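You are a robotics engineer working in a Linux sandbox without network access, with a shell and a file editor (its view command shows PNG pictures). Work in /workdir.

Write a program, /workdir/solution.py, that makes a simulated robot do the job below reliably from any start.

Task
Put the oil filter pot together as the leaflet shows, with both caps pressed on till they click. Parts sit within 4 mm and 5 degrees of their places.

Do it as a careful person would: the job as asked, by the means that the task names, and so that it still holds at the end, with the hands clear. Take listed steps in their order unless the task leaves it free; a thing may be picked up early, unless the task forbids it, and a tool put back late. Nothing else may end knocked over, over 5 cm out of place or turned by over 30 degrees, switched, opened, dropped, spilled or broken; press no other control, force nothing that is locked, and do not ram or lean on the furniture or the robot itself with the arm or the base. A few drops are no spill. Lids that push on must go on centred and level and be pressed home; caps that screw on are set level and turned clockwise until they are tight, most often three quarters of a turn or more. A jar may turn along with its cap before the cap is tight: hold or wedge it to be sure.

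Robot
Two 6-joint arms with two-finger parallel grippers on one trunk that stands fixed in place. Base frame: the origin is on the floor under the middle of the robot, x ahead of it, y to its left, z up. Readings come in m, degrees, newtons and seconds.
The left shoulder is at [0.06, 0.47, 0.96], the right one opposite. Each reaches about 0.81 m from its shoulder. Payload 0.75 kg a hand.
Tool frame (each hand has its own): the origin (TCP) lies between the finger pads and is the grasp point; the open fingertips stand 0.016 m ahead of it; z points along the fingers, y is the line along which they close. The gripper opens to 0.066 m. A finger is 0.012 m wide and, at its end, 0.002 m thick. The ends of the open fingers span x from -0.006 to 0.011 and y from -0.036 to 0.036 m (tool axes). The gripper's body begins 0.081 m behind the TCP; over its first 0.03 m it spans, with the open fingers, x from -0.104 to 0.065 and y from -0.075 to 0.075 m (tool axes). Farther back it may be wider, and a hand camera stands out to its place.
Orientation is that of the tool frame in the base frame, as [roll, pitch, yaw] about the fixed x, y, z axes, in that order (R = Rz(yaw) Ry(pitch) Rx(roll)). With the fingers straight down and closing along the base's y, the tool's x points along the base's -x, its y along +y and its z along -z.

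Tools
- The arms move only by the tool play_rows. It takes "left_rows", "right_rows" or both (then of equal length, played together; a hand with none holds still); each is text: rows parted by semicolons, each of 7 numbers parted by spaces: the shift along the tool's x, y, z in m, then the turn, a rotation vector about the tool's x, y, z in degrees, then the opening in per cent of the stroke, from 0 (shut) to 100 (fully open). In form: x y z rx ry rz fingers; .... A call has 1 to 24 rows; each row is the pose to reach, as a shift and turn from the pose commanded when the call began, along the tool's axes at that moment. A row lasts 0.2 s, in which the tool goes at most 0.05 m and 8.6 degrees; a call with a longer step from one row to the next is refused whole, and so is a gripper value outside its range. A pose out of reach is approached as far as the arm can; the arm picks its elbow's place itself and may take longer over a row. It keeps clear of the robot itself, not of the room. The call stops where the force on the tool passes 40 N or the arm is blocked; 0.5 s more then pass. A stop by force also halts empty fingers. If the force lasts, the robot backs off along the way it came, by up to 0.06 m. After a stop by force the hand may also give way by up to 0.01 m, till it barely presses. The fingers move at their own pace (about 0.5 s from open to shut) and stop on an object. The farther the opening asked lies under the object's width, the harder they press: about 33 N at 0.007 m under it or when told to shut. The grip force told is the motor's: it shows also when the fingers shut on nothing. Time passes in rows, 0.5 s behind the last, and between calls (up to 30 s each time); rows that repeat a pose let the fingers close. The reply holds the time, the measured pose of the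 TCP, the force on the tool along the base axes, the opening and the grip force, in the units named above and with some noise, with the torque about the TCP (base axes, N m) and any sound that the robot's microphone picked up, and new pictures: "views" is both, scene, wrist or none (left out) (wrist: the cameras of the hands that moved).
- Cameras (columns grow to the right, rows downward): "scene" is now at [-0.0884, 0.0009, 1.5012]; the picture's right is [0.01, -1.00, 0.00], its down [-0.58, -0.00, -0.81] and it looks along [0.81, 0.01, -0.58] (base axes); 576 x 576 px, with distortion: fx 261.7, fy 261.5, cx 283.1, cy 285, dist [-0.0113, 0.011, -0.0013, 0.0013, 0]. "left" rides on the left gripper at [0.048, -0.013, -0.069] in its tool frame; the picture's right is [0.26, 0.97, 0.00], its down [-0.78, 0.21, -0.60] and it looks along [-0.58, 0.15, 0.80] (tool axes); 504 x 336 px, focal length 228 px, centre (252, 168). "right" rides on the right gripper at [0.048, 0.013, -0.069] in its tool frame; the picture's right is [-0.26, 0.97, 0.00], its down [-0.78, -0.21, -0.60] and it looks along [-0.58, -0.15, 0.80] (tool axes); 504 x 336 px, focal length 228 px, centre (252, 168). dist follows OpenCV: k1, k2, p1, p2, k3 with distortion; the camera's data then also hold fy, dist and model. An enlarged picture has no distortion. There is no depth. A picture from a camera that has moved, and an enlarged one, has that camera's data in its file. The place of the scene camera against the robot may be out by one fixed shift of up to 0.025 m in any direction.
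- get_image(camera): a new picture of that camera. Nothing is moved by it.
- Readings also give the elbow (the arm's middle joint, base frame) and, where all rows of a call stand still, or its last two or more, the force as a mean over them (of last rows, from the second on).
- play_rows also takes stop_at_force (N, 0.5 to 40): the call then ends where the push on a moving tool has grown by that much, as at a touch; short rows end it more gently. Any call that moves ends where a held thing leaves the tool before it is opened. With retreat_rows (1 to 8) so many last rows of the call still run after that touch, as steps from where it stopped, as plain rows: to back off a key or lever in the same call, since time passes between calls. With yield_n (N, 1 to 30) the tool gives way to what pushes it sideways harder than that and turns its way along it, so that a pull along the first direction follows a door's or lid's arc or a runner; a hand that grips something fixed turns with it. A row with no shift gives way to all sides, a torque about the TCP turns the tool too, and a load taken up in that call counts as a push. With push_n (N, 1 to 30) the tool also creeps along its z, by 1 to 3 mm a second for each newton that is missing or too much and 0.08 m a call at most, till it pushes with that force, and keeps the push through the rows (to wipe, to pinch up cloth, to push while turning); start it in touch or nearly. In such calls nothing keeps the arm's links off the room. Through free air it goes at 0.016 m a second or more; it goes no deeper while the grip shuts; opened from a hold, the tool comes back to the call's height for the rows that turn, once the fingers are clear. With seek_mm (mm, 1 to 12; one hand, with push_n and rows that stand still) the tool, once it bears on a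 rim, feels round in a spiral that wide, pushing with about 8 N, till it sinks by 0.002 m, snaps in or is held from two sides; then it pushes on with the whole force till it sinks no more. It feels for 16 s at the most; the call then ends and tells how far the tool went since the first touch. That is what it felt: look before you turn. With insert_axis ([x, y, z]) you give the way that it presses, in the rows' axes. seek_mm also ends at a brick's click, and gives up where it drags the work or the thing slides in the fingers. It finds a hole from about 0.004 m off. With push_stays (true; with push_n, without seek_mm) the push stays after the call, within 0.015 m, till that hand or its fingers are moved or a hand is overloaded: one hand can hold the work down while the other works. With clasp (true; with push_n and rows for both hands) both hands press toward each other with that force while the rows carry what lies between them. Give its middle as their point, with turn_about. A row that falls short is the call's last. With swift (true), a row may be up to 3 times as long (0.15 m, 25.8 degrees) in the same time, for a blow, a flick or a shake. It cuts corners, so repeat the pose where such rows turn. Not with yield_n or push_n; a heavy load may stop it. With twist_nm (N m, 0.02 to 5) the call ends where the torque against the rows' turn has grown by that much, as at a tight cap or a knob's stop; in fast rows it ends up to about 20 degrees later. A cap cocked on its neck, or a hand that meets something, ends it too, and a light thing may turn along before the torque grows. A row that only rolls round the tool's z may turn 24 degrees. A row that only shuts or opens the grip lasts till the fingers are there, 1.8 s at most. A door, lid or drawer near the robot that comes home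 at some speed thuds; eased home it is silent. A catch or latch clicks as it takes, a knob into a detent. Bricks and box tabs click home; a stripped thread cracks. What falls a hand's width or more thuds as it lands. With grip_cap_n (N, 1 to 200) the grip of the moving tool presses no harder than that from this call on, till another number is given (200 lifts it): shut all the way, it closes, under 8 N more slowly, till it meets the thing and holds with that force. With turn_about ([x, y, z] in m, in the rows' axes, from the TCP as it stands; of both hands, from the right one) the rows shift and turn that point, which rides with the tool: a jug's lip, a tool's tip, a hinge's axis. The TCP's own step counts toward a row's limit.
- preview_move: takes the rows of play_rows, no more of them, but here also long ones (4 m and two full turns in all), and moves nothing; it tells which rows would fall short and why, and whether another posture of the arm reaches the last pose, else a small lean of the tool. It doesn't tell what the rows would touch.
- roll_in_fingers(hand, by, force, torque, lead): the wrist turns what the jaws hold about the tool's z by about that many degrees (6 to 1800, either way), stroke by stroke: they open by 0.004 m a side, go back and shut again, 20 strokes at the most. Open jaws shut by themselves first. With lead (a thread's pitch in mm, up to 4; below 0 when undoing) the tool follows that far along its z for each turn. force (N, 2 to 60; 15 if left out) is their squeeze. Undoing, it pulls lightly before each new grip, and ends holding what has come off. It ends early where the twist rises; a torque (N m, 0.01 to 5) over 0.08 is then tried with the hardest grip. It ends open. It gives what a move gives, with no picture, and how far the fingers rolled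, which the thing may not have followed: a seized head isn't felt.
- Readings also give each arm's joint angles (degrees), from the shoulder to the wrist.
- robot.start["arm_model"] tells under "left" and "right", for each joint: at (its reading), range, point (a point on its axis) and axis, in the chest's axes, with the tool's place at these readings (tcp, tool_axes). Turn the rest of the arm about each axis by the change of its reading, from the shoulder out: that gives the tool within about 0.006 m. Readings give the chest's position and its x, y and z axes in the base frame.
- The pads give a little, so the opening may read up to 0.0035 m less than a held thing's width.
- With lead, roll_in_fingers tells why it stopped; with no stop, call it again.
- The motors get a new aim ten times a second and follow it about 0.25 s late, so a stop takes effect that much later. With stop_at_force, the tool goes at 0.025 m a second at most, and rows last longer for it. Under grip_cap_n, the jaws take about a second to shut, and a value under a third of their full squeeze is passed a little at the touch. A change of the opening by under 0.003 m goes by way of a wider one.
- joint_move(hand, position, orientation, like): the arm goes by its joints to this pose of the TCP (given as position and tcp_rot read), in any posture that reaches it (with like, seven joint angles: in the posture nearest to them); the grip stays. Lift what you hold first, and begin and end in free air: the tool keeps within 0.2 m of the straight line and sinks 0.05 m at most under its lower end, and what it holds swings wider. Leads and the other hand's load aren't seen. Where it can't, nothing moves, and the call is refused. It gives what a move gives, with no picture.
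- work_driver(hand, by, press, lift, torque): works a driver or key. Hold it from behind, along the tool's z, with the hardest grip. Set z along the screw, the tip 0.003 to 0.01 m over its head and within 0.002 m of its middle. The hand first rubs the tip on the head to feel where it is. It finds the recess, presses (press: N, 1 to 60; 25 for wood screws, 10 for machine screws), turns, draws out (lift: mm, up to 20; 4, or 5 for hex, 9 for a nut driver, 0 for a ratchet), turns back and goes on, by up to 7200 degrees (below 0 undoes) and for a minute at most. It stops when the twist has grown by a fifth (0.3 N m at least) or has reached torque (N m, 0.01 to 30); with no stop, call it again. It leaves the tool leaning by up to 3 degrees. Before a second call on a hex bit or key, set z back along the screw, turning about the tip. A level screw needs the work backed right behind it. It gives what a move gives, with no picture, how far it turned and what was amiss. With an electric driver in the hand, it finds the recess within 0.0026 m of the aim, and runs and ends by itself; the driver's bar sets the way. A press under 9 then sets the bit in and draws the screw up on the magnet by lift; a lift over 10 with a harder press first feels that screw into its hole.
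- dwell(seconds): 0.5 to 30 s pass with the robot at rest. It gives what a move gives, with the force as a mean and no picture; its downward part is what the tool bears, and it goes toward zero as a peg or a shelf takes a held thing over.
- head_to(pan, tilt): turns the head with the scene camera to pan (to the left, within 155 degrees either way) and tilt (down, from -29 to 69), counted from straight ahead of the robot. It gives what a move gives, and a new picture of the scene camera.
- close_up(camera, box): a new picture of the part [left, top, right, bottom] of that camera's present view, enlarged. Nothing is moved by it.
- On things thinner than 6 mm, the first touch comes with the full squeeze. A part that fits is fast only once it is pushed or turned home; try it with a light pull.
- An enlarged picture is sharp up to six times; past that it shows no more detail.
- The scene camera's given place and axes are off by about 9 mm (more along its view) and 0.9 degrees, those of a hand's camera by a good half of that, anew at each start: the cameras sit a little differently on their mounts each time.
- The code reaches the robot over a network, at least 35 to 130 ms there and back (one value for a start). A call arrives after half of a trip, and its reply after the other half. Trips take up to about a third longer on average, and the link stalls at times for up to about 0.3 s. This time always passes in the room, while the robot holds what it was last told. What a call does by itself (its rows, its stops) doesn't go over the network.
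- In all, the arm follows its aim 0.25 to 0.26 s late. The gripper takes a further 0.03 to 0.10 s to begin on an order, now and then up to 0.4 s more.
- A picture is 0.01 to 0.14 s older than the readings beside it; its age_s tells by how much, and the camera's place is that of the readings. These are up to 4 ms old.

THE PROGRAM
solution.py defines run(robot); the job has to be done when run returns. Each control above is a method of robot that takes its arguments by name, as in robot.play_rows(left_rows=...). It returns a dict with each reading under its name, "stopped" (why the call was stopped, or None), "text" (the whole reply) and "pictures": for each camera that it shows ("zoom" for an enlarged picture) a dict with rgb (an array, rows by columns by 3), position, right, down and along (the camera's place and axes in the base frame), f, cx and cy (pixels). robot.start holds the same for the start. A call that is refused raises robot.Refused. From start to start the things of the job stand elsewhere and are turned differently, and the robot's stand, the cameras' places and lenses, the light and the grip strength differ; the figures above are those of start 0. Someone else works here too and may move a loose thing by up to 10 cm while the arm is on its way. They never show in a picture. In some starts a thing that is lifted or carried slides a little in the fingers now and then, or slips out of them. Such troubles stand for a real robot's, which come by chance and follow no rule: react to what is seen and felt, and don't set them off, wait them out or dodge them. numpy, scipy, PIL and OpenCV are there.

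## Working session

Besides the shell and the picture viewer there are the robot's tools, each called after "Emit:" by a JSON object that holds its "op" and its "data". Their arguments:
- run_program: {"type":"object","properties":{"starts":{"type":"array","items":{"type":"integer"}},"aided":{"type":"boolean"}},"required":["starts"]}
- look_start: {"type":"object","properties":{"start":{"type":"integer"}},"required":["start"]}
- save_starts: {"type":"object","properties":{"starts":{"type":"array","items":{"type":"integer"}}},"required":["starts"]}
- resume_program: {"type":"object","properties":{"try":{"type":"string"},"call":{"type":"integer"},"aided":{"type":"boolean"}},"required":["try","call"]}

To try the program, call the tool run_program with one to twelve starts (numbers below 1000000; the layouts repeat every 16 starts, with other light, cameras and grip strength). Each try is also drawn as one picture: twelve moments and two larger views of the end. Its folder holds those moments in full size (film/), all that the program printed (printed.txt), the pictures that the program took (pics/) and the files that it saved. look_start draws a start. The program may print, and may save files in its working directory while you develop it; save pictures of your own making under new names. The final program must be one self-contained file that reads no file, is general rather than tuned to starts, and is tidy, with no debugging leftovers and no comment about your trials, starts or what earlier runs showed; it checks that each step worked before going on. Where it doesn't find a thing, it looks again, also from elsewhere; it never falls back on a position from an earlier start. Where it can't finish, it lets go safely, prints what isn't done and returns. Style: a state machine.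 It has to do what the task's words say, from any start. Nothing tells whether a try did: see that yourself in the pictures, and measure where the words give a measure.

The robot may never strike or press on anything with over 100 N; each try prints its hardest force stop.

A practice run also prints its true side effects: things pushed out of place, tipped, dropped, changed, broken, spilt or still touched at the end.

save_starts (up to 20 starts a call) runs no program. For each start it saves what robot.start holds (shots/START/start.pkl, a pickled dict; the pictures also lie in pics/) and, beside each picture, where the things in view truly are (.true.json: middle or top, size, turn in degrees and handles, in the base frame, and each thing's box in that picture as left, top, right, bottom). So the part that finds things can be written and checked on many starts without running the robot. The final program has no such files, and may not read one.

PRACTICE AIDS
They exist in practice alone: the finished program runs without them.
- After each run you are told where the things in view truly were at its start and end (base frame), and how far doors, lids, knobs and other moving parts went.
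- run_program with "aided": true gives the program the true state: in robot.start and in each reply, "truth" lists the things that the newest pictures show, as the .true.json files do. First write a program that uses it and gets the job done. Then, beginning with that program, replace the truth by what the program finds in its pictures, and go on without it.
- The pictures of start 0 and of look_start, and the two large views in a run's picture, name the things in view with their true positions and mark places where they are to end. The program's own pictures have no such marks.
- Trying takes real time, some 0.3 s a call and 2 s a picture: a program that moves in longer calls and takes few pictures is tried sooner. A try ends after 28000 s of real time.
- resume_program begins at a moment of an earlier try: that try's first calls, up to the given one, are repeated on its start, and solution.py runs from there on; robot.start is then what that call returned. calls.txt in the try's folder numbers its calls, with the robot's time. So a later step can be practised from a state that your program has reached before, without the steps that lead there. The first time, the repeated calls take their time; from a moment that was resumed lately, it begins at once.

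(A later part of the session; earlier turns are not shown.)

```bash
cd /workdir && cat src/50_finding.py && cat dev/mk.sh dev/devrun.py dev/lib.py dev/s2.py dev/e3.py && python3 tab.py
```

```text
# ---------------------------------------------------------------- finding things in pictures

BOARD_HALF = np.array([0.1, 0.47])
WORK_AREA = np.array([(0.2, -0.65), (0.8, 0.8)])
LARGE = ('pot', 'bowl', 'strainer', 'lid')
SMALL = ('support disc', 'felt ring', 'cartridge', 'clamp cap', 'spout cap')
# A circle on each part, as radius and height in mm, that shows its colour.
PAINT = {'pot': (61.5, 112), 'bowl': (64, 72), 'strainer': (62, 16.5), 'lid': (44, 20.5), 'support disc': (20, 9),
         'felt ring': (18, 10), 'cartridge': (17, 18), 'clamp cap': (10, 14), 'spout cap': (6, 18)}


def circle(radius, height, count):
    angles = np.linspace(0, 2 * np.pi, count, endpoint=False)
    return np.column_stack([radius * np.cos(angles), radius * np.sin(angles), np.full(count, height)])


def unhidden(view, points, others):
    """Which points show in the view, given the (shape, pose) of the things that may stand before them."""
    free = view.shows(view.project(points))
    for shape, pose in others:
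        back = inverse(pose)
        free[free] = ~shape.blocks(apply(back, points[free]), apply(back, view.eye), 1.5 * MM)
    return free


def visible_outline(view, shape, others=()):
    def outline(pose):
        points, tangents = shape.edges(apply(inverse(pose), view.eye), 4 * view.pixel_size(pose[:3, 3]))
        free = unhidden(view, apply(pose, points), others)
        return points[free], tangents[free], free.mean() if len(free) else 0.0
    return outline


def settle_on_edges(view, shape, start, expected, spread, others=(), reach=4):
    reaches = [r for r in (14, 10, 7, 5, 4, 3) if r <= reach] + [2, 2]
    return fit_outline(view, visible_outline(view, shape, others), start, expected, spread, reaches)


def paint_of(view, name, pose, others=()):
    """Median colour of a part's face, and how speckled it is; None where it doesn't show."""
    points = apply(pose, circle(*np.array(PAINT[name]) * MM, 72))
    colours = view.colours(points[unhidden(view, points, others)])
    if len(colours) < 12:
        return None
    low, high = np.percentile(colours.sum(1), (10, 80))
    return np.median(colours, 0) + 1, (high - low) / (high + 30)


def sweep(view, shape, levels, region, rotation=np.eye(3), stride=2):
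    """Score a shape's outline all over a view, standing at each of the levels. Gives places and scores."""
    places, scores = [np.zeros((0, 3))], [np.zeros(0)]
    top, tile = rotation[:, 2] * shape.height, lattice(*[np.arange(0, 48, stride)] * 2)
    for corner in lattice(np.arange(0, view.size[0], 48), np.arange(0, view.size[1], 48)):
        feet = np.concatenate([view.on_level(corner + tile, level + top[2]) - top for level in levels])
        feet = feet[region(feet)]
        if len(feet) == 0:
            continue
        middle = feet.mean(0)
        points, tangents = shape.edges(rotation.T @ (view.eye - middle), 3 * view.pixel_size(middle))
        keep = np.linspace(0, len(points) - 1, min(len(points), 56)).astype(int)
        places.append(feet)
        scores.append(view.edge_scores(points[keep] @ rotation.T, tangents[keep] @ rotation.T, feet, stride // 2))
    return np.concatenate(places), np.concatenate(scores)


def in_work_area(points):
    return ((points[:, :2] > WORK_AREA[0]) & (points[:, :2] < WORK_AREA[1])).all(1)
#!/bin/bash
cd /workdir; cat src/*.py "$@" dev/devrun.py > solution.py; python3 -c "import ast;ast.parse(open('solution.py').read())"


# ---- development wrapper (not part of the final program)
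import pickle as _pickle
class Recorder:
    def __init__(s, robot):
        s._r = robot; s.start = robot.start; s.Refused = robot.Refused; s.log = []; s.truth = {}; s.tag = None
        s._note('start', {}, robot.start)
    def _note(s, name, kw, r):
        for t in r.get('truth') or []: s.truth[t['name']] = t
        r = dict(r); r['pictures'] = {c: {**{k: v for k, v in p.items() if k != 'rgb'}, 'png': cv2.imencode('.png', p['rgb'])[1]} for c, p in (r.get('pictures') or {}).items()}
        s.log.append(dict(name=name, kw=kw, r=r, tag=s.tag))
    def __getattr__(s, name):
        def call(**kw):
            r = getattr(s._r, name)(**kw); s._note(name, kw, r); return r
        return call
    def save(s): _pickle.dump(s.log, open('log.pkl', 'wb'))
_run = run
def run(robot):
    rec = Recorder(robot)
    try: _run(rec)
    finally: rec.save()
import glob,pickle,sys,os,time
for f in sorted(glob.glob('/workdir/src/*.py')): exec(compile(open(f).read(),f,'exec'))
def load(run):
    d=glob.glob(f'/workdir/runs/{run}*')[0]
    L=pickle.load(open(d+'/log.pkl','rb'))
    for e in L:
        for p in (e['r'].get('pictures') or {}).values():
            if 'png' in p: p['rgb']=cv2.imdecode(p.pop('png'),1)
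    return L
def sv(f,im): cv2.imwrite(f,im[...,::-1])
def dots(v,Xs,k=1,col=(0,255,0),im=None):
    if im is None: im=cv2.resize(v.rgb,None,fx=k,fy=k,interpolation=cv2.INTER_CUBIC)
    for X in Xs:
        for u in (v.project(X)+.5)*k-.5:
            if np.all(np.abs(u)<5000): cv2.circle(im,(int(u[0]*16),int(u[1]*16)),10,col,-1,cv2.LINE_AA,4)
    return im
def tile(ims,cols,w=None):
    if w: ims=[cv2.resize(i,(w,int(i.shape[0]*w/i.shape[1])),interpolation=cv2.INTER_AREA) for i in ims]
    H=max(i.shape[0] for i in ims); W=max(i.shape[1] for i in ims)
    M=np.zeros((H*((len(ims)+cols-1)//cols),W*cols,3),np.uint8)
    for k,i in enumerate(ims): M[(k//cols)*H:(k//cols)*H+i.shape[0],(k%cols)*W:(k%cols)*W+i.shape[1]]=i
    return M
np.set_printoptions(suppress=True,linewidth=200,legacy='1.25')
from lib import *
NAMES={'pot':'oil filter pot','bowl':'filter bowl','support disc':'support disc','felt ring':'felt filter ring','cartridge':'charcoal cartridge','clamp cap':'clamp cap','strainer':'mesh strainer','lid':'oil pot lid','spout cap':'spout cap'}
def calib_fingers(arm,pics):
    X,T=finger_outline(STROKE)
    v=View.of(pics[0],arm.given_mount)
    sh=lattice(span(.021,.0015),span(.015,.0015),span(.027,.0015))
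    pose=frame(sh[v.edge_scores(X,T,sh,2).argmax()])
    for p in pics:
        v=View.of(p,arm.given_mount)
        def outline(pose):
            ok=v.shows(v.project(apply(pose,X))); return X[ok],T[ok],ok.mean()
        fit=fit_outline(v,outline,pose,np.eye(4),[.01]*3+[.01]*3,[5,4,3,2,2]); pose=fit.pose
        print('  fingers',(pose[:3,3]*1000).round(1),round(fit.support,2))
    arm.mount=inverse(pose)@arm.given_mount
def hide(v,arm,gap):
    T=v.pose@inverse(arm.mount)
    for c in hand_pieces(gap)[:10]: v.hide(apply(T,c))
def dataset(run):
    L=load(run)
    class R: start=L[0]['r']
    A={h:Arm(R,h) for h in ('left','right')}
    T={}
    for e in L:
        for t in e['r'].get('truth') or []: T[t['name']]=t
    for h,a in A.items(): calib_fingers(a,[list(e['r']['pictures'].values())[0] for e in L if e['tag']=='fingers' and e['kw'].get('camera')==h])
    P=[(A[e['kw']['camera']],list(e['r']['pictures'].values())[0]) for e in L if e['tag']=='survey' and e['name']=='get_image']
    return A,P,T
if __name__=='__main__':
  for run in sys.argv[1:]:
    A,P,T=dataset(run); ims=[]
    for k,(a,p) in enumerate(P):
        t0=time.time()
        v=View.of(p,a.true_pose(a.joints_at(p))@a.mount); hide(v,a,STROKE)
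        im=v.rgb.copy(); im[v.hidden>0,2]=120
        for n in LARGE:
            pl,sc=sweep(v,SHAPES[n],BOARD_Z+span(.036,.012),in_work_area,stride=4)
            fits=[settle_on_edges(v,SHAPES[n],frame(pl[i]),frame(pl[i]),[.02]*3+[5,5,1],reach=7) for i in peaks(pl,sc,4,.02)]
            f=max(fits,key=lambda f:f.support*f.seen**.5)
            if f.support<.55: continue
            c=paint_of(v,n,f.pose)
            print(k,a.side,n,'sup %.2f seen %.2f'%(f.support,f.seen),'err',((f.pose[:3,3]-[*T[NAMES[n]]['centre'][:2],.926])*1000).round(),'tilt %.1f'%angle_between(f.pose[:3,2],UP),c and (c[0],round(c[1],2)))
            dots(v,[apply(f.pose,visible_outline(v,SHAPES[n])(f.pose)[0])],im=im)
        ims.append(im)
    print(time.time()-t0)
    sv('/tmp/a.png',tile(ims,4,440))

def run(robot):
    A = {h: Arm(robot, h) for h in ('left', 'right')}
    views = {'left': [(0.34, 0.50, 1.30, -15, 65), (0.30, 0.50, 1.17, 0, 5), (0.36, 0.30, 1.17, -50, 10), (0.33, 0.16, 1.17, 0, 10), (0.46, 0.30, 1.15, -100, 5), (0.44, 0.40, 1.14, 80, 0), (0.47, 0.16, 1.15, -20, 25), (0.46, 0.5, 1.15, 160, -20)],
             'right': [(0.30, -0.42, 1.32, 20, 65), (0.29, -0.34, 1.2, 0, 5), (0.33, -0.14, 1.18, 10, 10), (0.40, -0.20, 1.16, 100, 10), (0.38, -0.24, 1.16, -70, 0), (0.36, -0.08, 1.16, 60, 20)]}
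    for h, a in A.items():
        p = frame(views[h][0][:3], tool_rotation(*views[h][0][3:])); a.swing(a.joints_for(p))
        robot.tag = 'fingers'; robot.get_image(camera=h); robot.close_up(camera=h, box=[102, 30, 402, 230])
    for h, a in A.items():
        for k, v in enumerate(views[h][1:] + views[h][:1]):
            p = frame(v[:3], tool_rotation(*v[3:])); robot.tag = None
            st = a.swing(a.joints_for(p))
            if st or a.leeway(p) < 0: print(h, k, st, a.leeway(p), a.joints_for(p).round())
            robot.tag = 'survey'
            if k < len(views[h]) - 1: robot.get_image(camera=h)
== 0 [0.2609, 0.1266, 1.1779] [179.4, -0.4, 179.8] [0.2646, -0.1172, 1.1769] [-179.3, -0.4, -179.8] [0.4, 35.5] [-0.0, 0.0, 0.96]
    oil filter pot         [0.51, -0.032, 0.988] [0.23, 0.132, 0.125] -90.0 0 [0.926, 1.051]
    filter bowl            [0.512, 0.418, 0.962] [0.138, 0.138, 0.072] -85.0 0 [0.926, 0.998]
    support disc           [0.463, 0.207, 0.93] [0.054, 0.054, 0.009] 103.0 0 [0.926, 0.935]
    felt filter ring       [0.607, 0.266, 0.927] [0.054, 0.054, 0.01] 147.0 18 [0.911, 0.944]
    charcoal cartridge     [0.426, 0.288, 0.935] [0.054, 0.054, 0.018] -113.0 0 [0.926, 0.944]
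    mesh strainer          [0.487, -0.264, 0.941] [0.138, 0.138, 0.03] -175.0 0 [0.926, 0.956]
    oil pot lid            [0.532, -0.431, 0.951] [0.138, 0.138, 0.051] 97.0 0 [0.926, 0.977]
    clamp cap              [0.622, 0.096, 0.921] [0.034, 0.034, 0.014] 101.0 0 [0.914, 0.928]
    spout cap              [0.383, 0.111, 0.923] [0.023, 0.023, 0.018] 38.0 0 [0.914, 0.932]
    oil pot board          [0.495, -0.03, 0.92] [0.94, 0.2, 0.012] -90.0 0 [0.914, 0.926]
== 1 [0.2614, 0.1236, 1.1774] [179.3, -0.5, 179.8] [0.3009, -0.4696, 1.1569] [-180.0, -0.6, -180.0] [4.9, 41.8] [0.0001, -0.0003, 0.96]
    oil filter pot         [0.46, 0.018, 0.988] [0.23, 0.132, 0.125] -90.0 0 [0.926, 1.051]
    filter bowl            [0.39, 0.444, 0.962] [0.138, 0.138, 0.072] 106.0 0 [0.926, 0.998]
    support disc           [0.36, 0.183, 0.93] [0.054, 0.054, 0.009] -38.0 0 [0.926, 0.935]
    felt filter ring       [0.53, 0.341, 0.931] [0.054, 0.054, 0.01] -104.0 0 [0.926, 0.936]
    charcoal cartridge     [0.539, 0.431, 0.935] [0.054, 0.054, 0.018] -116.0 0 [0.926, 0.944]
    mesh strainer          [0.42, -0.205, 0.941] [0.138, 0.138, 0.03] -101.0 0 [0.926, 0.956]
    oil pot lid            [0.44, -0.405, 0.951] [0.138, 0.138, 0.051] -92.0 0 [0.926, 0.977]
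    clamp cap              [0.533, 0.211, 0.933] [0.034, 0.034, 0.014] -34.0 0 [0.926, 0.94]
    spout cap              [0.568, 0.133, 0.923] [0.023, 0.023, 0.018] -140.0 0 [0.914, 0.932]
    oil pot leaflet        [0.454, -0.705, 1.047] [0.42, 0.193, 0.265] -90.0 0 [0.914, 1.179]
    oil pot board          [0.445, 0.02, 0.92] [0.94, 0.2, 0.012] -90.0 0 [0.914, 0.926]
    sheet of paper towel   [0.655, -0.56, 0.914] [[0.73, -0.7, 0.914], [0.73, -0.42, 0.915], [0.58, -0.42, 0.914], [0.58, -0.7, 0.914]] 0.915 [[0.58, -0.42, 0.914], [0.58, -0.7, 0.914], [0.73, -0.7, 0.914], [0.73, -0.42, 0.915]] 1.0
== 2 [0.272, 0.2272, 1.1775] [179.3, -0.5, 180.0] [0.301, -0.4693, 1.1574] [179.9, -0.6, 179.9] None [0.0001, 0.0001, 0.9599]
    oil filter pot         [0.408, 0.077, 0.988] [0.23, 0.132, 0.125] -90.0 0 [0.926, 1.051]
    filter bowl            [0.345, 0.488, 0.962] [0.138, 0.138, 0.072] 150.0 0 [0.926, 0.998]
    support disc           [0.506, 0.425, 0.927] [0.054, 0.054, 0.009] -116.0 19 [0.911, 0.943]
    felt filter ring       [0.44, 0.319, 0.931] [0.054, 0.054, 0.01] 169.0 0 [0.926, 0.936]
    charcoal cartridge     [0.345, 0.345, 0.935] [0.054, 0.054, 0.018] -90.0 0 [0.926, 0.944]
    mesh strainer          [0.392, -0.138, 0.941] [0.138, 0.138, 0.03] -90.0 0 [0.926, 0.956]
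    oil pot lid            [0.39, -0.31, 0.951] [0.138, 0.138, 0.051] -90.0 0 [0.926, 0.977]
    clamp cap              [0.506, 0.118, 0.928] [0.034, 0.034, 0.014] -77.0 26 [0.912, 0.943]
    spout cap              [0.482, 0.254, 0.935] [0.023, 0.023, 0.018] 104.0 0 [0.926, 0.944]
    oil pot leaflet        [0.412, -0.664, 1.047] [0.42, 0.193, 0.265] -93.0 0 [0.914, 1.179]
    oil pot board          [0.393, 0.08, 0.92] [0.94, 0.2, 0.012] -90.0 0 [0.914, 0.926]
    sheet of paper towel   [0.605, -0.51, 0.914] [[0.68, -0.65, 0.914], [0.68, -0.37, 0.915], [0.53, -0.37, 0.914], [0.53, -0.65, 0.914]] 0.915 [[0.53, -0.37, 0.914], [0.53, -0.65, 0.914], [0.68, -0.65, 0.914], [0.68, -0.37, 0.915]] 1.0
    tongs                  [0.6, 0.195, 0.929] [0.269, 0.045, 0.03] -86.0 0 [0.914, 0.944] [[0.583, 0.226, 0.929]]
    deep fryer heat dial   [0.698, -0.615, 1.004] [[0.696, -0.615, 1.004]] turns [-1.0, 0.0, 0.0] [0.705, -0.615, 1.004] 270.0 [270.0, 0.0]
== 3 [0.3193, 0.309, 1.1778] [179.7, -0.7, 179.9] [0.3009, -0.4695, 1.1572] [179.9, -0.6, 179.9] [4.2, 42.7] [-0.0, 0.0002, 0.96]
    oil filter pot         [0.46, 0.118, 0.988] [0.23, 0.132, 0.125] -90.0 0 [0.926, 1.051]
    filter bowl            [0.457, 0.583, 0.962] [0.138, 0.138, 0.072] 7.0 0 [0.926, 0.998]
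    support disc           [0.387, 0.393, 0.93] [0.054, 0.054, 0.009] -96.0 0 [0.926, 0.935]
    felt filter ring       [0.517, 0.447, 0.931] [0.054, 0.054, 0.01] -177.0 0 [0.926, 0.936]
    charcoal cartridge     [0.564, 0.368, 0.93] [0.054, 0.054, 0.018] -61.0 16 [0.911, 0.948]
    mesh strainer          [0.445, -0.098, 0.941] [0.138, 0.138, 0.03] -90.0 0 [0.926, 0.956]
    oil pot lid            [0.404, -0.284, 0.951] [0.138, 0.138, 0.051] 107.0 0 [0.926, 0.977]
    clamp cap              [0.452, 0.444, 0.933] [0.034, 0.034, 0.014] -113.0 0 [0.926, 0.94]
    spout cap              [0.346, 0.196, 0.935] [0.023, 0.023, 0.018] -52.0 0 [0.926, 0.944]
    oil pot leaflet        [0.447, -0.607, 1.047] [0.42, 0.193, 0.265] -87.0 0 [0.914, 1.179]
    oil pot board          [0.445, 0.12, 0.92] [0.94, 0.2, 0.012] -90.0 0 [0.914, 0.926]
    tongs                  [0.65, 0.245, 0.929] [0.269, 0.045, 0.03] -86.0 0 [0.914, 0.944] [[0.633, 0.276, 0.929]]
    sheet of paper towel   [0.655, -0.46, 0.914] [[0.73, -0.6, 0.914], [0.73, -0.32, 0.915], [0.58, -0.32, 0.914], [0.58, -0.6, 0.914]] 0.915 [[0.58, -0.32, 0.914], [0.58, -0.6, 0.914], [0.73, -0.6, 0.914], [0.73, -0.32, 0.915]] 1.0
== 4 [0.2929, 0.1995, 1.1779] [179.4, -0.4, -180.0] [0.3006, -0.4708, 1.157] [-179.9, -0.7, 180.0] None [0.0001, 0.0001, 0.9601]
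    oil filter pot         [0.47, 0.072, 0.988] [0.23, 0.132, 0.125] -89.0 0 [0.926, 1.051]
    filter bowl            [0.433, 0.485, 0.962] [0.138, 0.138, 0.072] 95.0 0 [0.926, 0.998]
< truncated lines 233-242 >
... [0.914, 0.944] [[0.633, 0.226, 0.929]]
== 5 [0.2996, 0.1877, 1.1777] [179.5, -0.5, 179.9] [0.3008, -0.4704, 1.1571] [-179.9, -0.7, -180.0] [2.2, 50.5] [0.0001, 0.0, 0.96]
    oil filter pot         [0.465, 0.029, 0.988] [0.23, 0.132, 0.125] -91.0 0 [0.926, 1.051]
    filter bowl            [0.464, 0.45, 0.962] [0.138, 0.138, 0.072] 1.0 0 [0.926, 0.998]
    support disc           [0.558, 0.218, 0.929] [0.054, 0.054, 0.009] 118.0 25 [0.91, 0.949]
    felt filter ring       [0.535, 0.326, 0.931] [0.054, 0.054, 0.01] 168.0 0 [0.926, 0.936]
    charcoal cartridge     [0.38, 0.333, 0.935] [0.054, 0.054, 0.018] -22.0 0 [0.926, 0.944]
    mesh strainer          [0.446, -0.186, 0.941] [0.138, 0.138, 0.03] -91.0 0 [0.926, 0.956]
    oil pot lid            [0.414, -0.376, 0.951] [0.138, 0.138, 0.051] -71.0 0 [0.926, 0.977]
    clamp cap              [0.477, 0.21, 0.933] [0.034, 0.034, 0.014] -148.0 0 [0.926, 0.94]
    spout cap              [0.47, 0.272, 0.935] [0.023, 0.023, 0.018] -8.0 0 [0.926, 0.944]
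    oil pot leaflet        [0.451, -0.717, 1.047] [0.42, 0.193, 0.265] -89.0 0 [0.914, 1.179]
    oil pot board          [0.45, 0.032, 0.92] [0.94, 0.2, 0.012] -91.0 0 [0.914, 0.926]
    tongs                  [0.65, 0.145, 0.929] [0.269, 0.045, 0.03] -86.0 0 [0.914, 0.944] [[0.633, 0.176, 0.929]]
    sheet of paper towel   [0.655, -0.56, 0.914] [[0.73, -0.7, 0.914], [0.73, -0.42, 0.915], [0.58, -0.42, 0.914], [0.58, -0.7, 0.914]] 0.915 [[0.58, -0.42, 0.914], [0.58, -0.7, 0.914], [0.73, -0.7, 0.914], [0.73, -0.42, 0.915]] 1.0
== 6 [0.2658, 0.2337, 1.2] [179.6, -0.5, 179.9] [0.3007, -0.4698, 1.1574] [179.9, -0.6, 179.9] None [-0.0001, 0.0001, 0.96]
    oil filter pot         [0.467, 0.122, 0.988] [0.23, 0.132, 0.125] -89.0 0 [0.926, 1.051]
    filter bowl            [0.4, 0.531, 0.962] [0.138, 0.138, 0.072] -94.0 0 [0.926, 0.998]
    support disc           [0.355, 0.051, 0.93] [0.054, 0.054, 0.009] 168.0 0 [0.926, 0.935]
    felt filter ring       [0.535, 0.396, 0.931] [0.054, 0.054, 0.01] 124.0 0 [0.926, 0.936]
    charcoal cartridge     [0.527, 0.531, 0.935] [0.054, 0.054, 0.018] -21.0 0 [0.926, 0.944]
    mesh strainer          [0.457, -0.094, 0.941] [0.138, 0.138, 0.03] -89.0 0 [0.926, 0.956]
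    oil pot lid            [0.461, -0.266, 0.951] [0.138, 0.138, 0.051] -89.0 0 [0.926, 0.977]
    clamp cap              [0.563, 0.322, 0.927] [0.034, 0.034, 0.014] 120.0 22 [0.912, 0.943]
    spout cap              [0.376, 0.379, 0.935] [0.023, 0.023, 0.018] 42.0 0 [0.926, 0.944]
    oil pot leaflet        [0.46, -0.616, 1.047] [0.42, 0.193, 0.265] -94.0 0 [0.914, 1.179]
    oil pot board          [0.452, 0.124, 0.92] [0.94, 0.2, 0.012] -89.0 0 [0.914, 0.926]
    sheet of paper towel   [0.655, -0.46, 0.914] [[0.73, -0.6, 0.914], [0.73, -0.32, 0.915], [0.58, -0.32, 0.914], [0.58, -0.6, 0.914]] 0.915 [[0.58, -0.32, 0.914], [0.58, -0.6, 0.914], [0.73, -0.6, 0.914], [0.73, -0.32, 0.915]] 1.0
== 7 [0.2255, 0.6807, 1.1734] [-179.2, -0.8, -179.9] [0.3006, -0.4694, 1.1575] [179.9, -0.6, -180.0] [-0.6, 47.4] [-0.0001, -0.0001, 0.9599]
    oil filter pot         [0.483, 0.007, 0.988] [0.23, 0.132, 0.125] 44.0 0 [0.926, 1.051]
    filter bowl            [0.562, 0.39, 0.962] [0.138, 0.138, 0.072] 1.0 0 [0.926, 0.998]
    support disc           [0.428, 0.384, 0.93] [0.054, 0.054, 0.009] -16.0 0 [0.926, 0.935]
    felt filter ring       [0.546, 0.272, 0.931] [0.054, 0.054, 0.01] -173.0 0 [0.926, 0.936]
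    charcoal cartridge     [0.426, 0.277, 0.935] [0.054, 0.054, 0.018] 20.0 0 [0.926, 0.944]
    mesh strainer          [0.508, -0.219, 0.941] [0.138, 0.138, 0.03] -90.0 0 [0.926, 0.956]
    oil pot lid            [0.492, -0.403, 0.951] [0.138, 0.138, 0.051] -14.0 0 [0.926, 0.977]
    clamp cap              [0.442, 0.189, 0.933] [0.034, 0.034, 0.014] -170.0 0 [0.926, 0.94]
    spout cap              [0.507, 0.17, 0.935] [0.023, 0.023, 0.018] -163.0 0 [0.926, 0.944]
    oil pot leaflet        [0.51, -0.742, 1.047] [0.42, 0.193, 0.265] -89.0 0 [0.914, 1.179]
== 8 [0.264, 0.1196, 1.1774] [179.3, -0.3, 179.8] [0.2654, -0.1133, 1.1773] [-179.4, -0.5, -179.7] None [0.0001, -0.0001, 0.96]
    oil filter pot         [0.47, -0.034, 0.988] [0.23, 0.132, 0.125] -89.0 0 [0.926, 1.051]
    filter bowl            [0.507, 0.406, 0.962] [0.138, 0.138, 0.072] -167.0 0 [0.926, 0.998]
    support disc           [0.438, 0.143, 0.93] [0.054, 0.054, 0.009] -108.0 0 [0.926, 0.935]
    felt filter ring       [0.485, 0.234, 0.931] [0.054, 0.054, 0.01] 147.0 0 [0.926, 0.936]
    charcoal cartridge     [0.375, 0.326, 0.935] [0.054, 0.054, 0.018] 0.0 0 [0.926, 0.944]
    mesh strainer          [0.458, -0.25, 0.941] [0.138, 0.138, 0.03] -89.0 0 [0.926, 0.956]
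    oil pot lid            [0.46, -0.422, 0.951] [0.138, 0.138, 0.051] -89.0 0 [0.926, 0.977]
    clamp cap              [0.56, 0.247, 0.929] [0.034, 0.034, 0.014] -165.0 33 [0.912, 0.946]
    spout cap              [0.521, 0.13, 0.935] [0.023, 0.023, 0.018] -146.0 0 [0.926, 0.944]
    oil pot board          [0.455, -0.032, 0.92] [0.94, 0.2, 0.012] -89.0 0 [0.914, 0.926]
== 9 [0.2769, 0.2194, 1.1778] [179.5, -0.6, 179.8] [0.3007, -0.4709, 1.1571] [180.0, -0.6, 180.0] None [0.0001, 0.0, 0.9598]
    oil filter pot         [0.41, 0.118, 0.988] [0.23, 0.132, 0.125] -90.0 0 [0.926, 1.051]
    filter bowl            [0.43, 0.575, 0.962] [0.138, 0.138, 0.072] 39.0 0 [0.926, 0.998]
    support disc           [0.311, 0.319, 0.93] [0.054, 0.054, 0.009] -17.0 0 [0.926, 0.935]
    felt filter ring       [0.522, 0.121, 0.919] [0.054, 0.054, 0.01] -171.0 0 [0.914, 0.924]
    charcoal cartridge     [0.302, 0.087, 0.935] [0.054, 0.054, 0.018] 6.0 0 [0.926, 0.944]
    mesh strainer          [0.395, -0.098, 0.941] [0.138, 0.138, 0.03] -90.0 0 [0.926, 0.956]
    oil pot lid            [0.369, -0.293, 0.951] [0.138, 0.138, 0.051] 172.0 0 [0.926, 0.977]
    clamp cap              [0.398, 0.41, 0.933] [0.034, 0.034, 0.014] -128.0 0 [0.926, 0.94]
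    spout cap              [0.509, 0.381, 0.923] [0.023, 0.023, 0.018] -118.0 0 [0.914, 0.932]
    oil pot leaflet        [0.403, -0.603, 1.047] [0.42, 0.193, 0.265] -95.0 0 [0.914, 1.179]
    oil pot board          [0.395, 0.12, 0.92] [0.94, 0.2, 0.012] -90.0 0 [0.914, 0.926]
    sheet of paper towel   [0.605, -0.46, 0.914] [[0.68, -0.6, 0.914], [0.68, -0.32, 0.915], [0.53, -0.32, 0.914], [0.53, -0.6, 0.914]] 0.915 [[0.53, -0.32, 0.914], [0.53, -0.6, 0.914], [0.68, -0.6, 0.914], [0.68, -0.32, 0.915]] 1.0
    tongs                  [0.6, 0.245, 0.929] [0.269, 0.045, 0.03] -86.0 0 [0.914, 0.944] [[0.583, 0.276, 0.929]]
    deep fryer heat dial   [0.698, -0.565, 1.004] [[0.696, -0.565, 1.004]] turns [-1.0, 0.0, 0.0] [0.705, -0.565, 1.004] 270.0 [270.0, 0.0]
    corner drawer          [0.477, -0.609, 0.772] [[0.269, -0.609, 0.803]] slides [-1.0, 0.0, 0.0] 0.0 [0.0, 0.38]
== 10 [0.2889, 0.2047, 1.1777] [179.4, -0.6, 179.9] [0.3005, -0.4692, 1.1568] [179.9, -0.8, 180.0] None [-0.0, 0.0001, 0.9599]
    oil filter pot         [0.505, 0.091, 0.988] [0.23, 0.132, 0.125] -90.0 0 [0.926, 1.051]
    filter bowl            [0.517, 0.523, 0.962] [0.138, 0.138, 0.072] 57.0 0 [0.926, 0.998]
    support disc           [0.553, 0.272, 0.93] [0.054, 0.054, 0.009] -47.0 0 [0.926, 0.935]
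    felt filter ring       [0.493, 0.355, 0.931] [0.054, 0.054, 0.01] 178.0 0 [0.926, 0.936]
    charcoal cartridge     [0.399, 0.269, 0.935] [0.054, 0.054, 0.018] 173.0 0 [0.926, 0.944]
    mesh strainer          [0.515, -0.113, 0.941] [0.138, 0.138, 0.03] -174.0 0 [0.926, 0.956]
    oil pot lid            [0.441, -0.304, 0.951] [0.138, 0.138, 0.051] -66.0 0 [0.926, 0.977]
    clamp cap              [0.383, 0.092, 0.93] [0.034, 0.034, 0.014] -172.0 38 [0.913, 0.947]
    spout cap              [0.612, 0.122, 0.923] [0.023, 0.023, 0.018] 0.0 0 [0.914, 0.932]
    oil pot leaflet        [0.508, -0.636, 1.047] [0.42, 0.193, 0.265] -93.0 0 [0.914, 1.179]
    oil pot board          [0.49, 0.093, 0.92] [0.94, 0.2, 0.012] -90.0 0 [0.914, 0.926]
== 11 [0.2811, 0.3101, 1.1783] [179.6, -0.6, -180.0] [0.3007, -0.4692, 1.1573] [179.9, -0.6, -179.8] [12.3, 50.2] [0.0, -0.0, 0.9599]
    oil filter pot         [0.403, 0.116, 0.988] [0.23, 0.132, 0.125] -90.0 0 [0.926, 1.051]
    filter bowl            [0.337, 0.531, 0.962] [0.138, 0.138, 0.072] -3.0 0 [0.926, 0.998]
    support disc           [0.428, 0.299, 0.93] [0.054, 0.054, 0.009] 149.0 0 [0.926, 0.935]
    felt filter ring       [0.438, 0.384, 0.931] [0.054, 0.054, 0.01] -90.0 0 [0.926, 0.936]
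    charcoal cartridge     [0.338, 0.384, 0.935] [0.054, 0.054, 0.018] -90.0 0 [0.926, 0.944]
    mesh strainer          [0.387, -0.099, 0.941] [0.138, 0.138, 0.03] -90.0 0 [0.926, 0.956]
    oil pot lid            [0.386, -0.271, 0.951] [0.138, 0.138, 0.051] -90.0 0 [0.926, 0.977]
    clamp cap              [0.523, 0.408, 0.921] [0.034, 0.034, 0.014] -98.0 0 [0.914, 0.928]
    spout cap              [0.276, 0.296, 0.923] [0.023, 0.023, 0.018] 2.0 0 [0.914, 0.932]
    oil pot leaflet        [0.41, -0.628, 1.047] [0.42, 0.193, 0.265] -87.0 0 [0.914, 1.179]
    oil pot board          [0.388, 0.119, 0.92] [0.94, 0.2, 0.012] -90.0 0 [0.914, 0.926]
    sheet of paper towel   [0.605, -0.46, 0.914] [[0.68, -0.6, 0.914], [0.68, -0.32, 0.915], [0.53, -0.32, 0.914], [0.53, -0.6, 0.914]] 0.915 [[0.53, -0.32, 0.914], [0.53, -0.6, 0.914], [0.68, -0.6, 0.914], [0.68, -0.32, 0.915]] 1.0
    tongs                  [0.6, 0.245, 0.929] [0.269, 0.045, 0.03] -86.0 0 [0.914, 0.944] [[0.583, 0.276, 0.929]]
    deep fryer heat dial   [0.698, -0.565, 1.004] [[0.696, -0.565, 1.004]] turns [-1.0, 0.0, 0.0] [0.705, -0.565, 1.004] 270.0 [270.0, 0.0]
    corner drawer          [0.477, -0.609, 0.772] [[0.269, -0.609, 0.803]] slides [-1.0, 0.0, 0.0] 0.0 [0.0, 0.38]
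== 12 [0.3131, 0.2784, 1.179] [179.5, -0.5, 180.0] [0.3003, -0.47, 1.1571] [179.9, -0.6, 180.0] [9.4, 35.7] [-0.0, 0.0, 0.96]
    oil filter pot         [0.392, 0.09, 0.988] [0.23, 0.132, 0.125] -167.0 0 [0.926, 1.051]
    filter bowl            [0.419, 0.542, 0.962] [0.138, 0.138, 0.072] 176.0 0 [0.926, 0.998]
    support disc           [0.497, 0.223, 0.93] [0.054, 0.054, 0.009] 81.0 27 [0.912, 0.948]
    felt filter ring       [0.445, 0.385, 0.931] [0.054, 0.054, 0.01] -90.0 0 [0.926, 0.936]
    charcoal cartridge     [0.306, 0.394, 0.935] [0.054, 0.054, 0.018] 37.0 0 [0.926, 0.944]
    mesh strainer          [0.437, -0.1, 0.941] [0.138, 0.138, 0.03] 97.0 0 [0.926, 0.956]
    oil pot lid            [0.401, -0.261, 0.951] [0.138, 0.138, 0.051] 87.0 0 [0.926, 0.977]
    clamp cap              [0.523, 0.313, 0.921] [0.034, 0.034, 0.014] -77.0 0 [0.914, 0.928]
    spout cap              [0.51, 0.394, 0.923] [0.023, 0.023, 0.018] -94.0 0 [0.914, 0.932]
    oil pot leaflet        [0.411, -0.603, 1.047] [0.42, 0.193, 0.265] -86.0 0 [0.914, 1.179]
    oil pot board          [0.395, 0.12, 0.92] [0.94, 0.2, 0.012] -90.0 0 [0.914, 0.926]
    tongs                  [0.6, 0.245, 0.929] [0.269, 0.045, 0.03] -86.0 0 [0.914, 0.944] [[0.583, 0.276, 0.929]]
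    sheet of paper towel   [0.605, -0.46, 0.914] [[0.68, -0.6, 0.914], [0.68, -0.32, 0.915], [0.53, -0.32, 0.914], [0.53, -0.6, 0.914]] 0.915 [[0.53, -0.32, 0.914], [0.53, -0.6, 0.914], [0.68, -0.6, 0.914], [0.68, -0.32, 0.915]] 1.0
    deep fryer heat dial   [0.698, -0.565, 1.004] [[0.696, -0.565, 1.004]] turns [-1.0, 0.0, 0.0] [0.705, -0.565, 1.004] 270.0 [270.0, 0.0]
    corner drawer          [0.477, -0.609, 0.772] [[0.269, -0.609, 0.803]] slides [-1.0, 0.0, 0.0] 0.0 [0.0, 0.38]
== 13 [0.2937, 0.2977, 1.1795] [179.7, -0.6, 179.9] [0.3009, -0.4705, 1.1573] [-179.9, -0.6, 179.7] None [0.0, 0.0002, 0.96]
    oil filter pot         [0.488, 0.132, 0.988] [0.23, 0.132, 0.125] 124.0 0 [0.926, 1.051]
    filter bowl            [0.499, 0.568, 0.962] [0.138, 0.138, 0.072] 155.0 0 [0.926, 0.998]
    support disc           [0.455, 0.316, 0.93] [0.054, 0.054, 0.009] 179.0 0 [0.926, 0.935]
    felt filter ring       [0.631, 0.376, 0.931] [0.054, 0.054, 0.01] -11.0 0 [0.926, 0.936]
    charcoal cartridge     [0.535, 0.379, 0.935] [0.054, 0.054, 0.018] -119.0 0 [0.926, 0.944]
    mesh strainer          [0.545, -0.098, 0.941] [0.138, 0.138, 0.03] -90.0 0 [0.926, 0.956]
    oil pot lid            [0.5, -0.286, 0.951] [0.138, 0.138, 0.051] -77.0 0 [0.926, 0.977]
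    clamp cap              [0.665, 0.134, 0.921] [0.034, 0.034, 0.014] 172.0 0 [0.914, 0.929]
    spout cap              [0.587, 0.296, 0.935] [0.023, 0.023, 0.018] 119.0 0 [0.926, 0.944]
    oil pot leaflet        [0.554, -0.615, 1.047] [0.42, 0.193, 0.265] -94.0 0 [0.914, 1.179]
    oil pot board          [0.545, 0.12, 0.92] [0.94, 0.2, 0.012] -90.0 0 [0.914, 0.926]
== 14 [0.2549, 0.1359, 1.1766] [179.3, -0.5, 179.7] [0.2686, -0.1059, 1.1773] [-179.3, -0.5, -179.8] [-0.7, 43.0] [-0.0001, -0.0, 0.96]
    oil filter pot         [0.454, -0.022, 0.988] [0.23, 0.132, 0.125] -90.0 0 [0.926, 1.051]
    filter bowl            [0.502, 0.381, 0.962] [0.138, 0.138, 0.072] 78.0 0 [0.926, 0.998]
    support disc           [0.39, 0.155, 0.93] [0.054, 0.054, 0.009] -90.0 0 [0.926, 0.935]
    felt filter ring       [0.551, 0.229, 0.927] [0.054, 0.054, 0.01] 156.0 19 [0.911, 0.944]
    charcoal cartridge     [0.39, 0.245, 0.935] [0.054, 0.054, 0.018] -90.0 0 [0.926, 0.944]
    mesh strainer          [0.437, -0.238, 0.941] [0.138, 0.138, 0.03] -90.0 0 [0.926, 0.956]
    oil pot lid            [0.469, -0.422, 0.951] [0.138, 0.138, 0.051] -81.0 0 [0.926, 0.977]
    clamp cap              [0.37, 0.309, 0.933] [0.034, 0.034, 0.014] 77.0 0 [0.926, 0.94]
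    spout cap              [0.557, 0.152, 0.923] [0.023, 0.023, 0.018] 63.0 0 [0.914, 0.932]
    oil pot board          [0.439, -0.02, 0.92] [0.94, 0.2, 0.012] -90.0 0 [0.914, 0.926]
== 15 [0.2673, 0.2324, 1.1777] [179.4, -0.5, 179.9] [0.3007, -0.4695, 1.1571] [179.9, -0.6, 179.9] None [0.0, 0.0001, 0.96]
    oil filter pot         [0.46, 0.118, 0.988] [0.23, 0.132, 0.125] -90.0 0 [0.926, 1.051]
    filter bowl            [0.475, 0.581, 0.962] [0.138, 0.138, 0.072] -180.0 0 [0.926, 0.998]
    support disc           [0.352, 0.251, 0.93] [0.054, 0.054, 0.009] -179.0 0 [0.926, 0.935]
    felt filter ring       [0.53, 0.354, 0.931] [0.054, 0.054, 0.01] -176.0 0 [0.926, 0.936]
    charcoal cartridge     [0.361, 0.388, 0.935] [0.054, 0.054, 0.018] -100.0 0 [0.926, 0.944]
    mesh strainer          [0.445, -0.098, 0.941] [0.138, 0.138, 0.03] -90.0 0 [0.926, 0.956]
    oil pot lid            [0.445, -0.27, 0.951] [0.138, 0.138, 0.051] -90.0 0 [0.926, 0.977]
    spout cap              [0.356, 0.098, 0.935] [0.023, 0.023, 0.018] -17.0 0 [0.926, 0.944]
    oil pot leaflet        [0.462, -0.603, 1.047] [0.42, 0.193, 0.265] -92.0 0 [0.914, 1.179]
    oil pot board          [0.445, 0.12, 0.92] [0.94, 0.2, 0.012] -90.0 0 [0.914, 0.926]
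    sheet of paper towel   [0.655, -0.46, 0.914] [[0.73, -0.6, 0.914], [0.73, -0.32, 0.915], [0.58, -0.32, 0.914], [0.58, -0.6, 0.914]] 0.915 [[0.58, -0.32, 0.914], [0.58, -0.6, 0.914], [0.73, -0.6, 0.914], [0.73, -0.32, 0.915]] 1.0
```

View /workdir/start0/pics/000_scene.png

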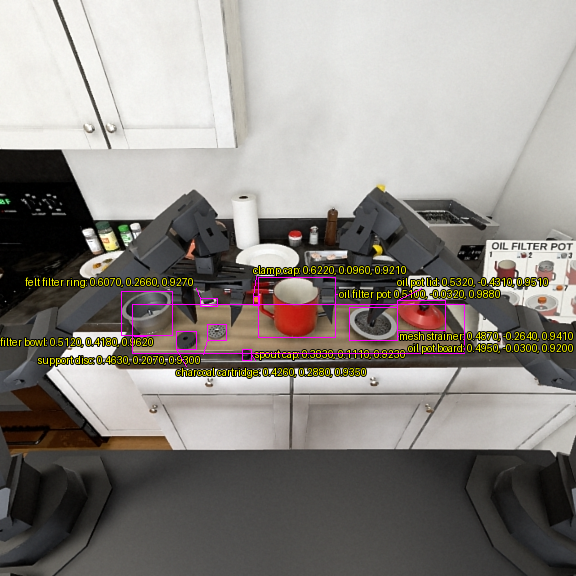

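```bash
cd /workdir && ls runs/*/ runs/008_start0/pics runs/006_start11/pics runs/005_start3/pics runs/004_start11/pics runs/003_start0/pics | head -150 | tr '\n' ' '; cat shots/0/pics/*scene*.true.json | head -c 1500
```

```text
runs/002_start1/: pics  runs/003_start0/: calls.txt film film.png pics printed.txt solution.py  runs/003_start0/pics: 000_left.json 000_left.png 000_right.json 000_right.png 000_scene.json 000_scene.png 001_scene.json 001_scene.png 002_zoom.json 002_zoom.png  runs/004_start11/: calls.txt film film.png pics printed.txt solution.py  runs/004_start11/pics: 000_left.json 000_left.png 000_right.json 000_right.png 000_scene.json 000_scene.png 004_scene.json 004_scene.png 005_zoom.json 005_zoom.png 006_zoom.json 006_zoom.png 007_zoom.json 007_zoom.png 008_scene.json 008_scene.png 009_zoom.json 009_zoom.png 010_zoom.json 010_zoom.png 011_zoom.json 011_zoom.png 012_zoom.json 012_zoom.png 013_zoom.json 013_zoom.png  runs/005_start3/: calls.txt film film.png pics printed.txt solution.py  runs/005_start3/pics: 000_left.json 000_left.png 000_right.json 000_right.png 000_scene.json 000_scene.png 001_scene.json 001_scene.png 003_zoom.json 003_zoom.png 005_zoom.json 005_zoom.png 008_zoom.json 008_zoom.png 010_zoom.json 010_zoom.png 013_left.json 013_left.png 014_left.json 014_left.png 015_left.json 015_left.png 016_left.json 016_left.png 018_left.json 018_left.png 019_zoom.json 019_zoom.png  runs/006_start11/: calls.txt film film.png log.pkl pics printed.txt solution.py  runs/006_start11/pics: 000_left.json 000_left.png 000_right.json 000_right.png 000_scene.json 000_scene.png 003_scene.json 003_scene.png 004_zoom.json 004_zoom.png 005_zoom.json 005_zoom.png 006_zoom.json 006_zoom.png 007_zoom.json 007_zoom.png 008_zoom.json 008_zoom.png 010_left.json 010_left.png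 012_left.json 012_left.png 015_left.json 015_left.png 017_left.json 017_left.png 019_left.json 019_left.png 022_left.json 022_left.png 024_left.json 024_left.png 026_left.json 026_left.png 029_left.json 029_left.png 031_left.json 031_left.png 034_left.json 034_left.png 036_left.json 036_left.png 038_left.json {"time_s": 0.0, "things": [{"name": "oil filter pot", "centre": [0.51, -0.032, 0.988], "size": [0.23, 0.132, 0.125], "yaw": -90.0, "tilt": 0, "foot_top_z": [0.926, 1.051], "box": [258, 277, 335, 337]}, {"name": "filter bowl", "centre": [0.512, 0.418, 0.962], "size": [0.138, 0.138, 0.072], "yaw": -85.0, "tilt": 0, "foot_top_z": [0.926, 0.998], "box": [121, 291, 172, 335]}, {"name": "support disc", "centre": [0.463, 0.207, 0.93], "size": [0.054, 0.054, 0.009], "yaw": 103.0, "tilt": 0, "foot_top_z": [0.926, 0.935], "box": [207, 324, 226, 340]}, {"name": "felt filter ring", "centre": [0.607, 0.266, 0.927], "size": [0.054, 0.054, 0.01], "yaw": 147.0, "tilt": 18, "foot_top_z": [0.911, 0.944], "box": [200, 298, 217, 306]}, {"name": "charcoal cartridge", "centre": [0.426, 0.288, 0.935], "size": [0.054, 0.054, 0.018], "yaw": -113.0, "tilt": 0, "foot_top_z": [0.926, 0.944], "box": [176, 331, 196, 349]}, {"name": "mesh strainer", "centre": [0.487, -0.264, 0.941], "size": [0.138, 0.138, 0.03], "yaw": -175.0, "tilt": 0, "foot_top_z": [0.926, 0.956], "box": [349, 307, 397, 340]}, {"name": "oil pot lid", "centre": [0.532, -0.431, 0.951], "size": [0.138, 0.138, 0.051], "yaw": 97.0, "tilt": 0, "foot_top_z": [0.926, 0.977], "box": [397, 300, 445, 330]}, {"name": "clamp cap", "centre": [0.622, 0.096, 0.921], "size": [0.034, 0.034, 0.014], "yaw": 101.0, "tilt": 0, "foot_top_z": [0.914, 0.928], "box": [253, 296, 259, 305]}, {"name": "spout cap", "centre": [0.383, 0.111, 0.923], "size":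 [0.023, 0.
```

```bash
cd /workdir && cat mont.py && python3 mont.py /tmp/a.png 4 440 runs/004_start11/pics/*zoom.png runs/006_start11/pics/00[4-8]_zoom.png runs/005_start3/pics/019_zoom.png runs/005_start3/pics/01[3-4]_left.png
```

```text
import sys
from PIL import Image, ImageDraw
def mont(files,out,cols=2,w=None,label=True):
    ims=[Image.open(f).convert('RGB') for f in files]
    if w: ims=[i.resize((w,int(i.height*w/i.width)),Image.LANCZOS) for i in ims]
    W=max(i.width for i in ims);H=max(i.height for i in ims)
    rows=(len(ims)+cols-1)//cols
    M=Image.new('RGB',(W*cols,H*rows))
    for k,i in enumerate(ims):
        if label: ImageDraw.Draw(i).text((3,3),'/'.join(files[k].split('/')[-3:]).replace('/pics',''),fill=(255,255,0))
        M.paste(i,((k%cols)*W,(k//cols)*H))
    M.save(out)
if __name__=='__main__':
    mont(sys.argv[4:],sys.argv[1],int(sys.argv[2]),int(sys.argv[3]) or None)
```

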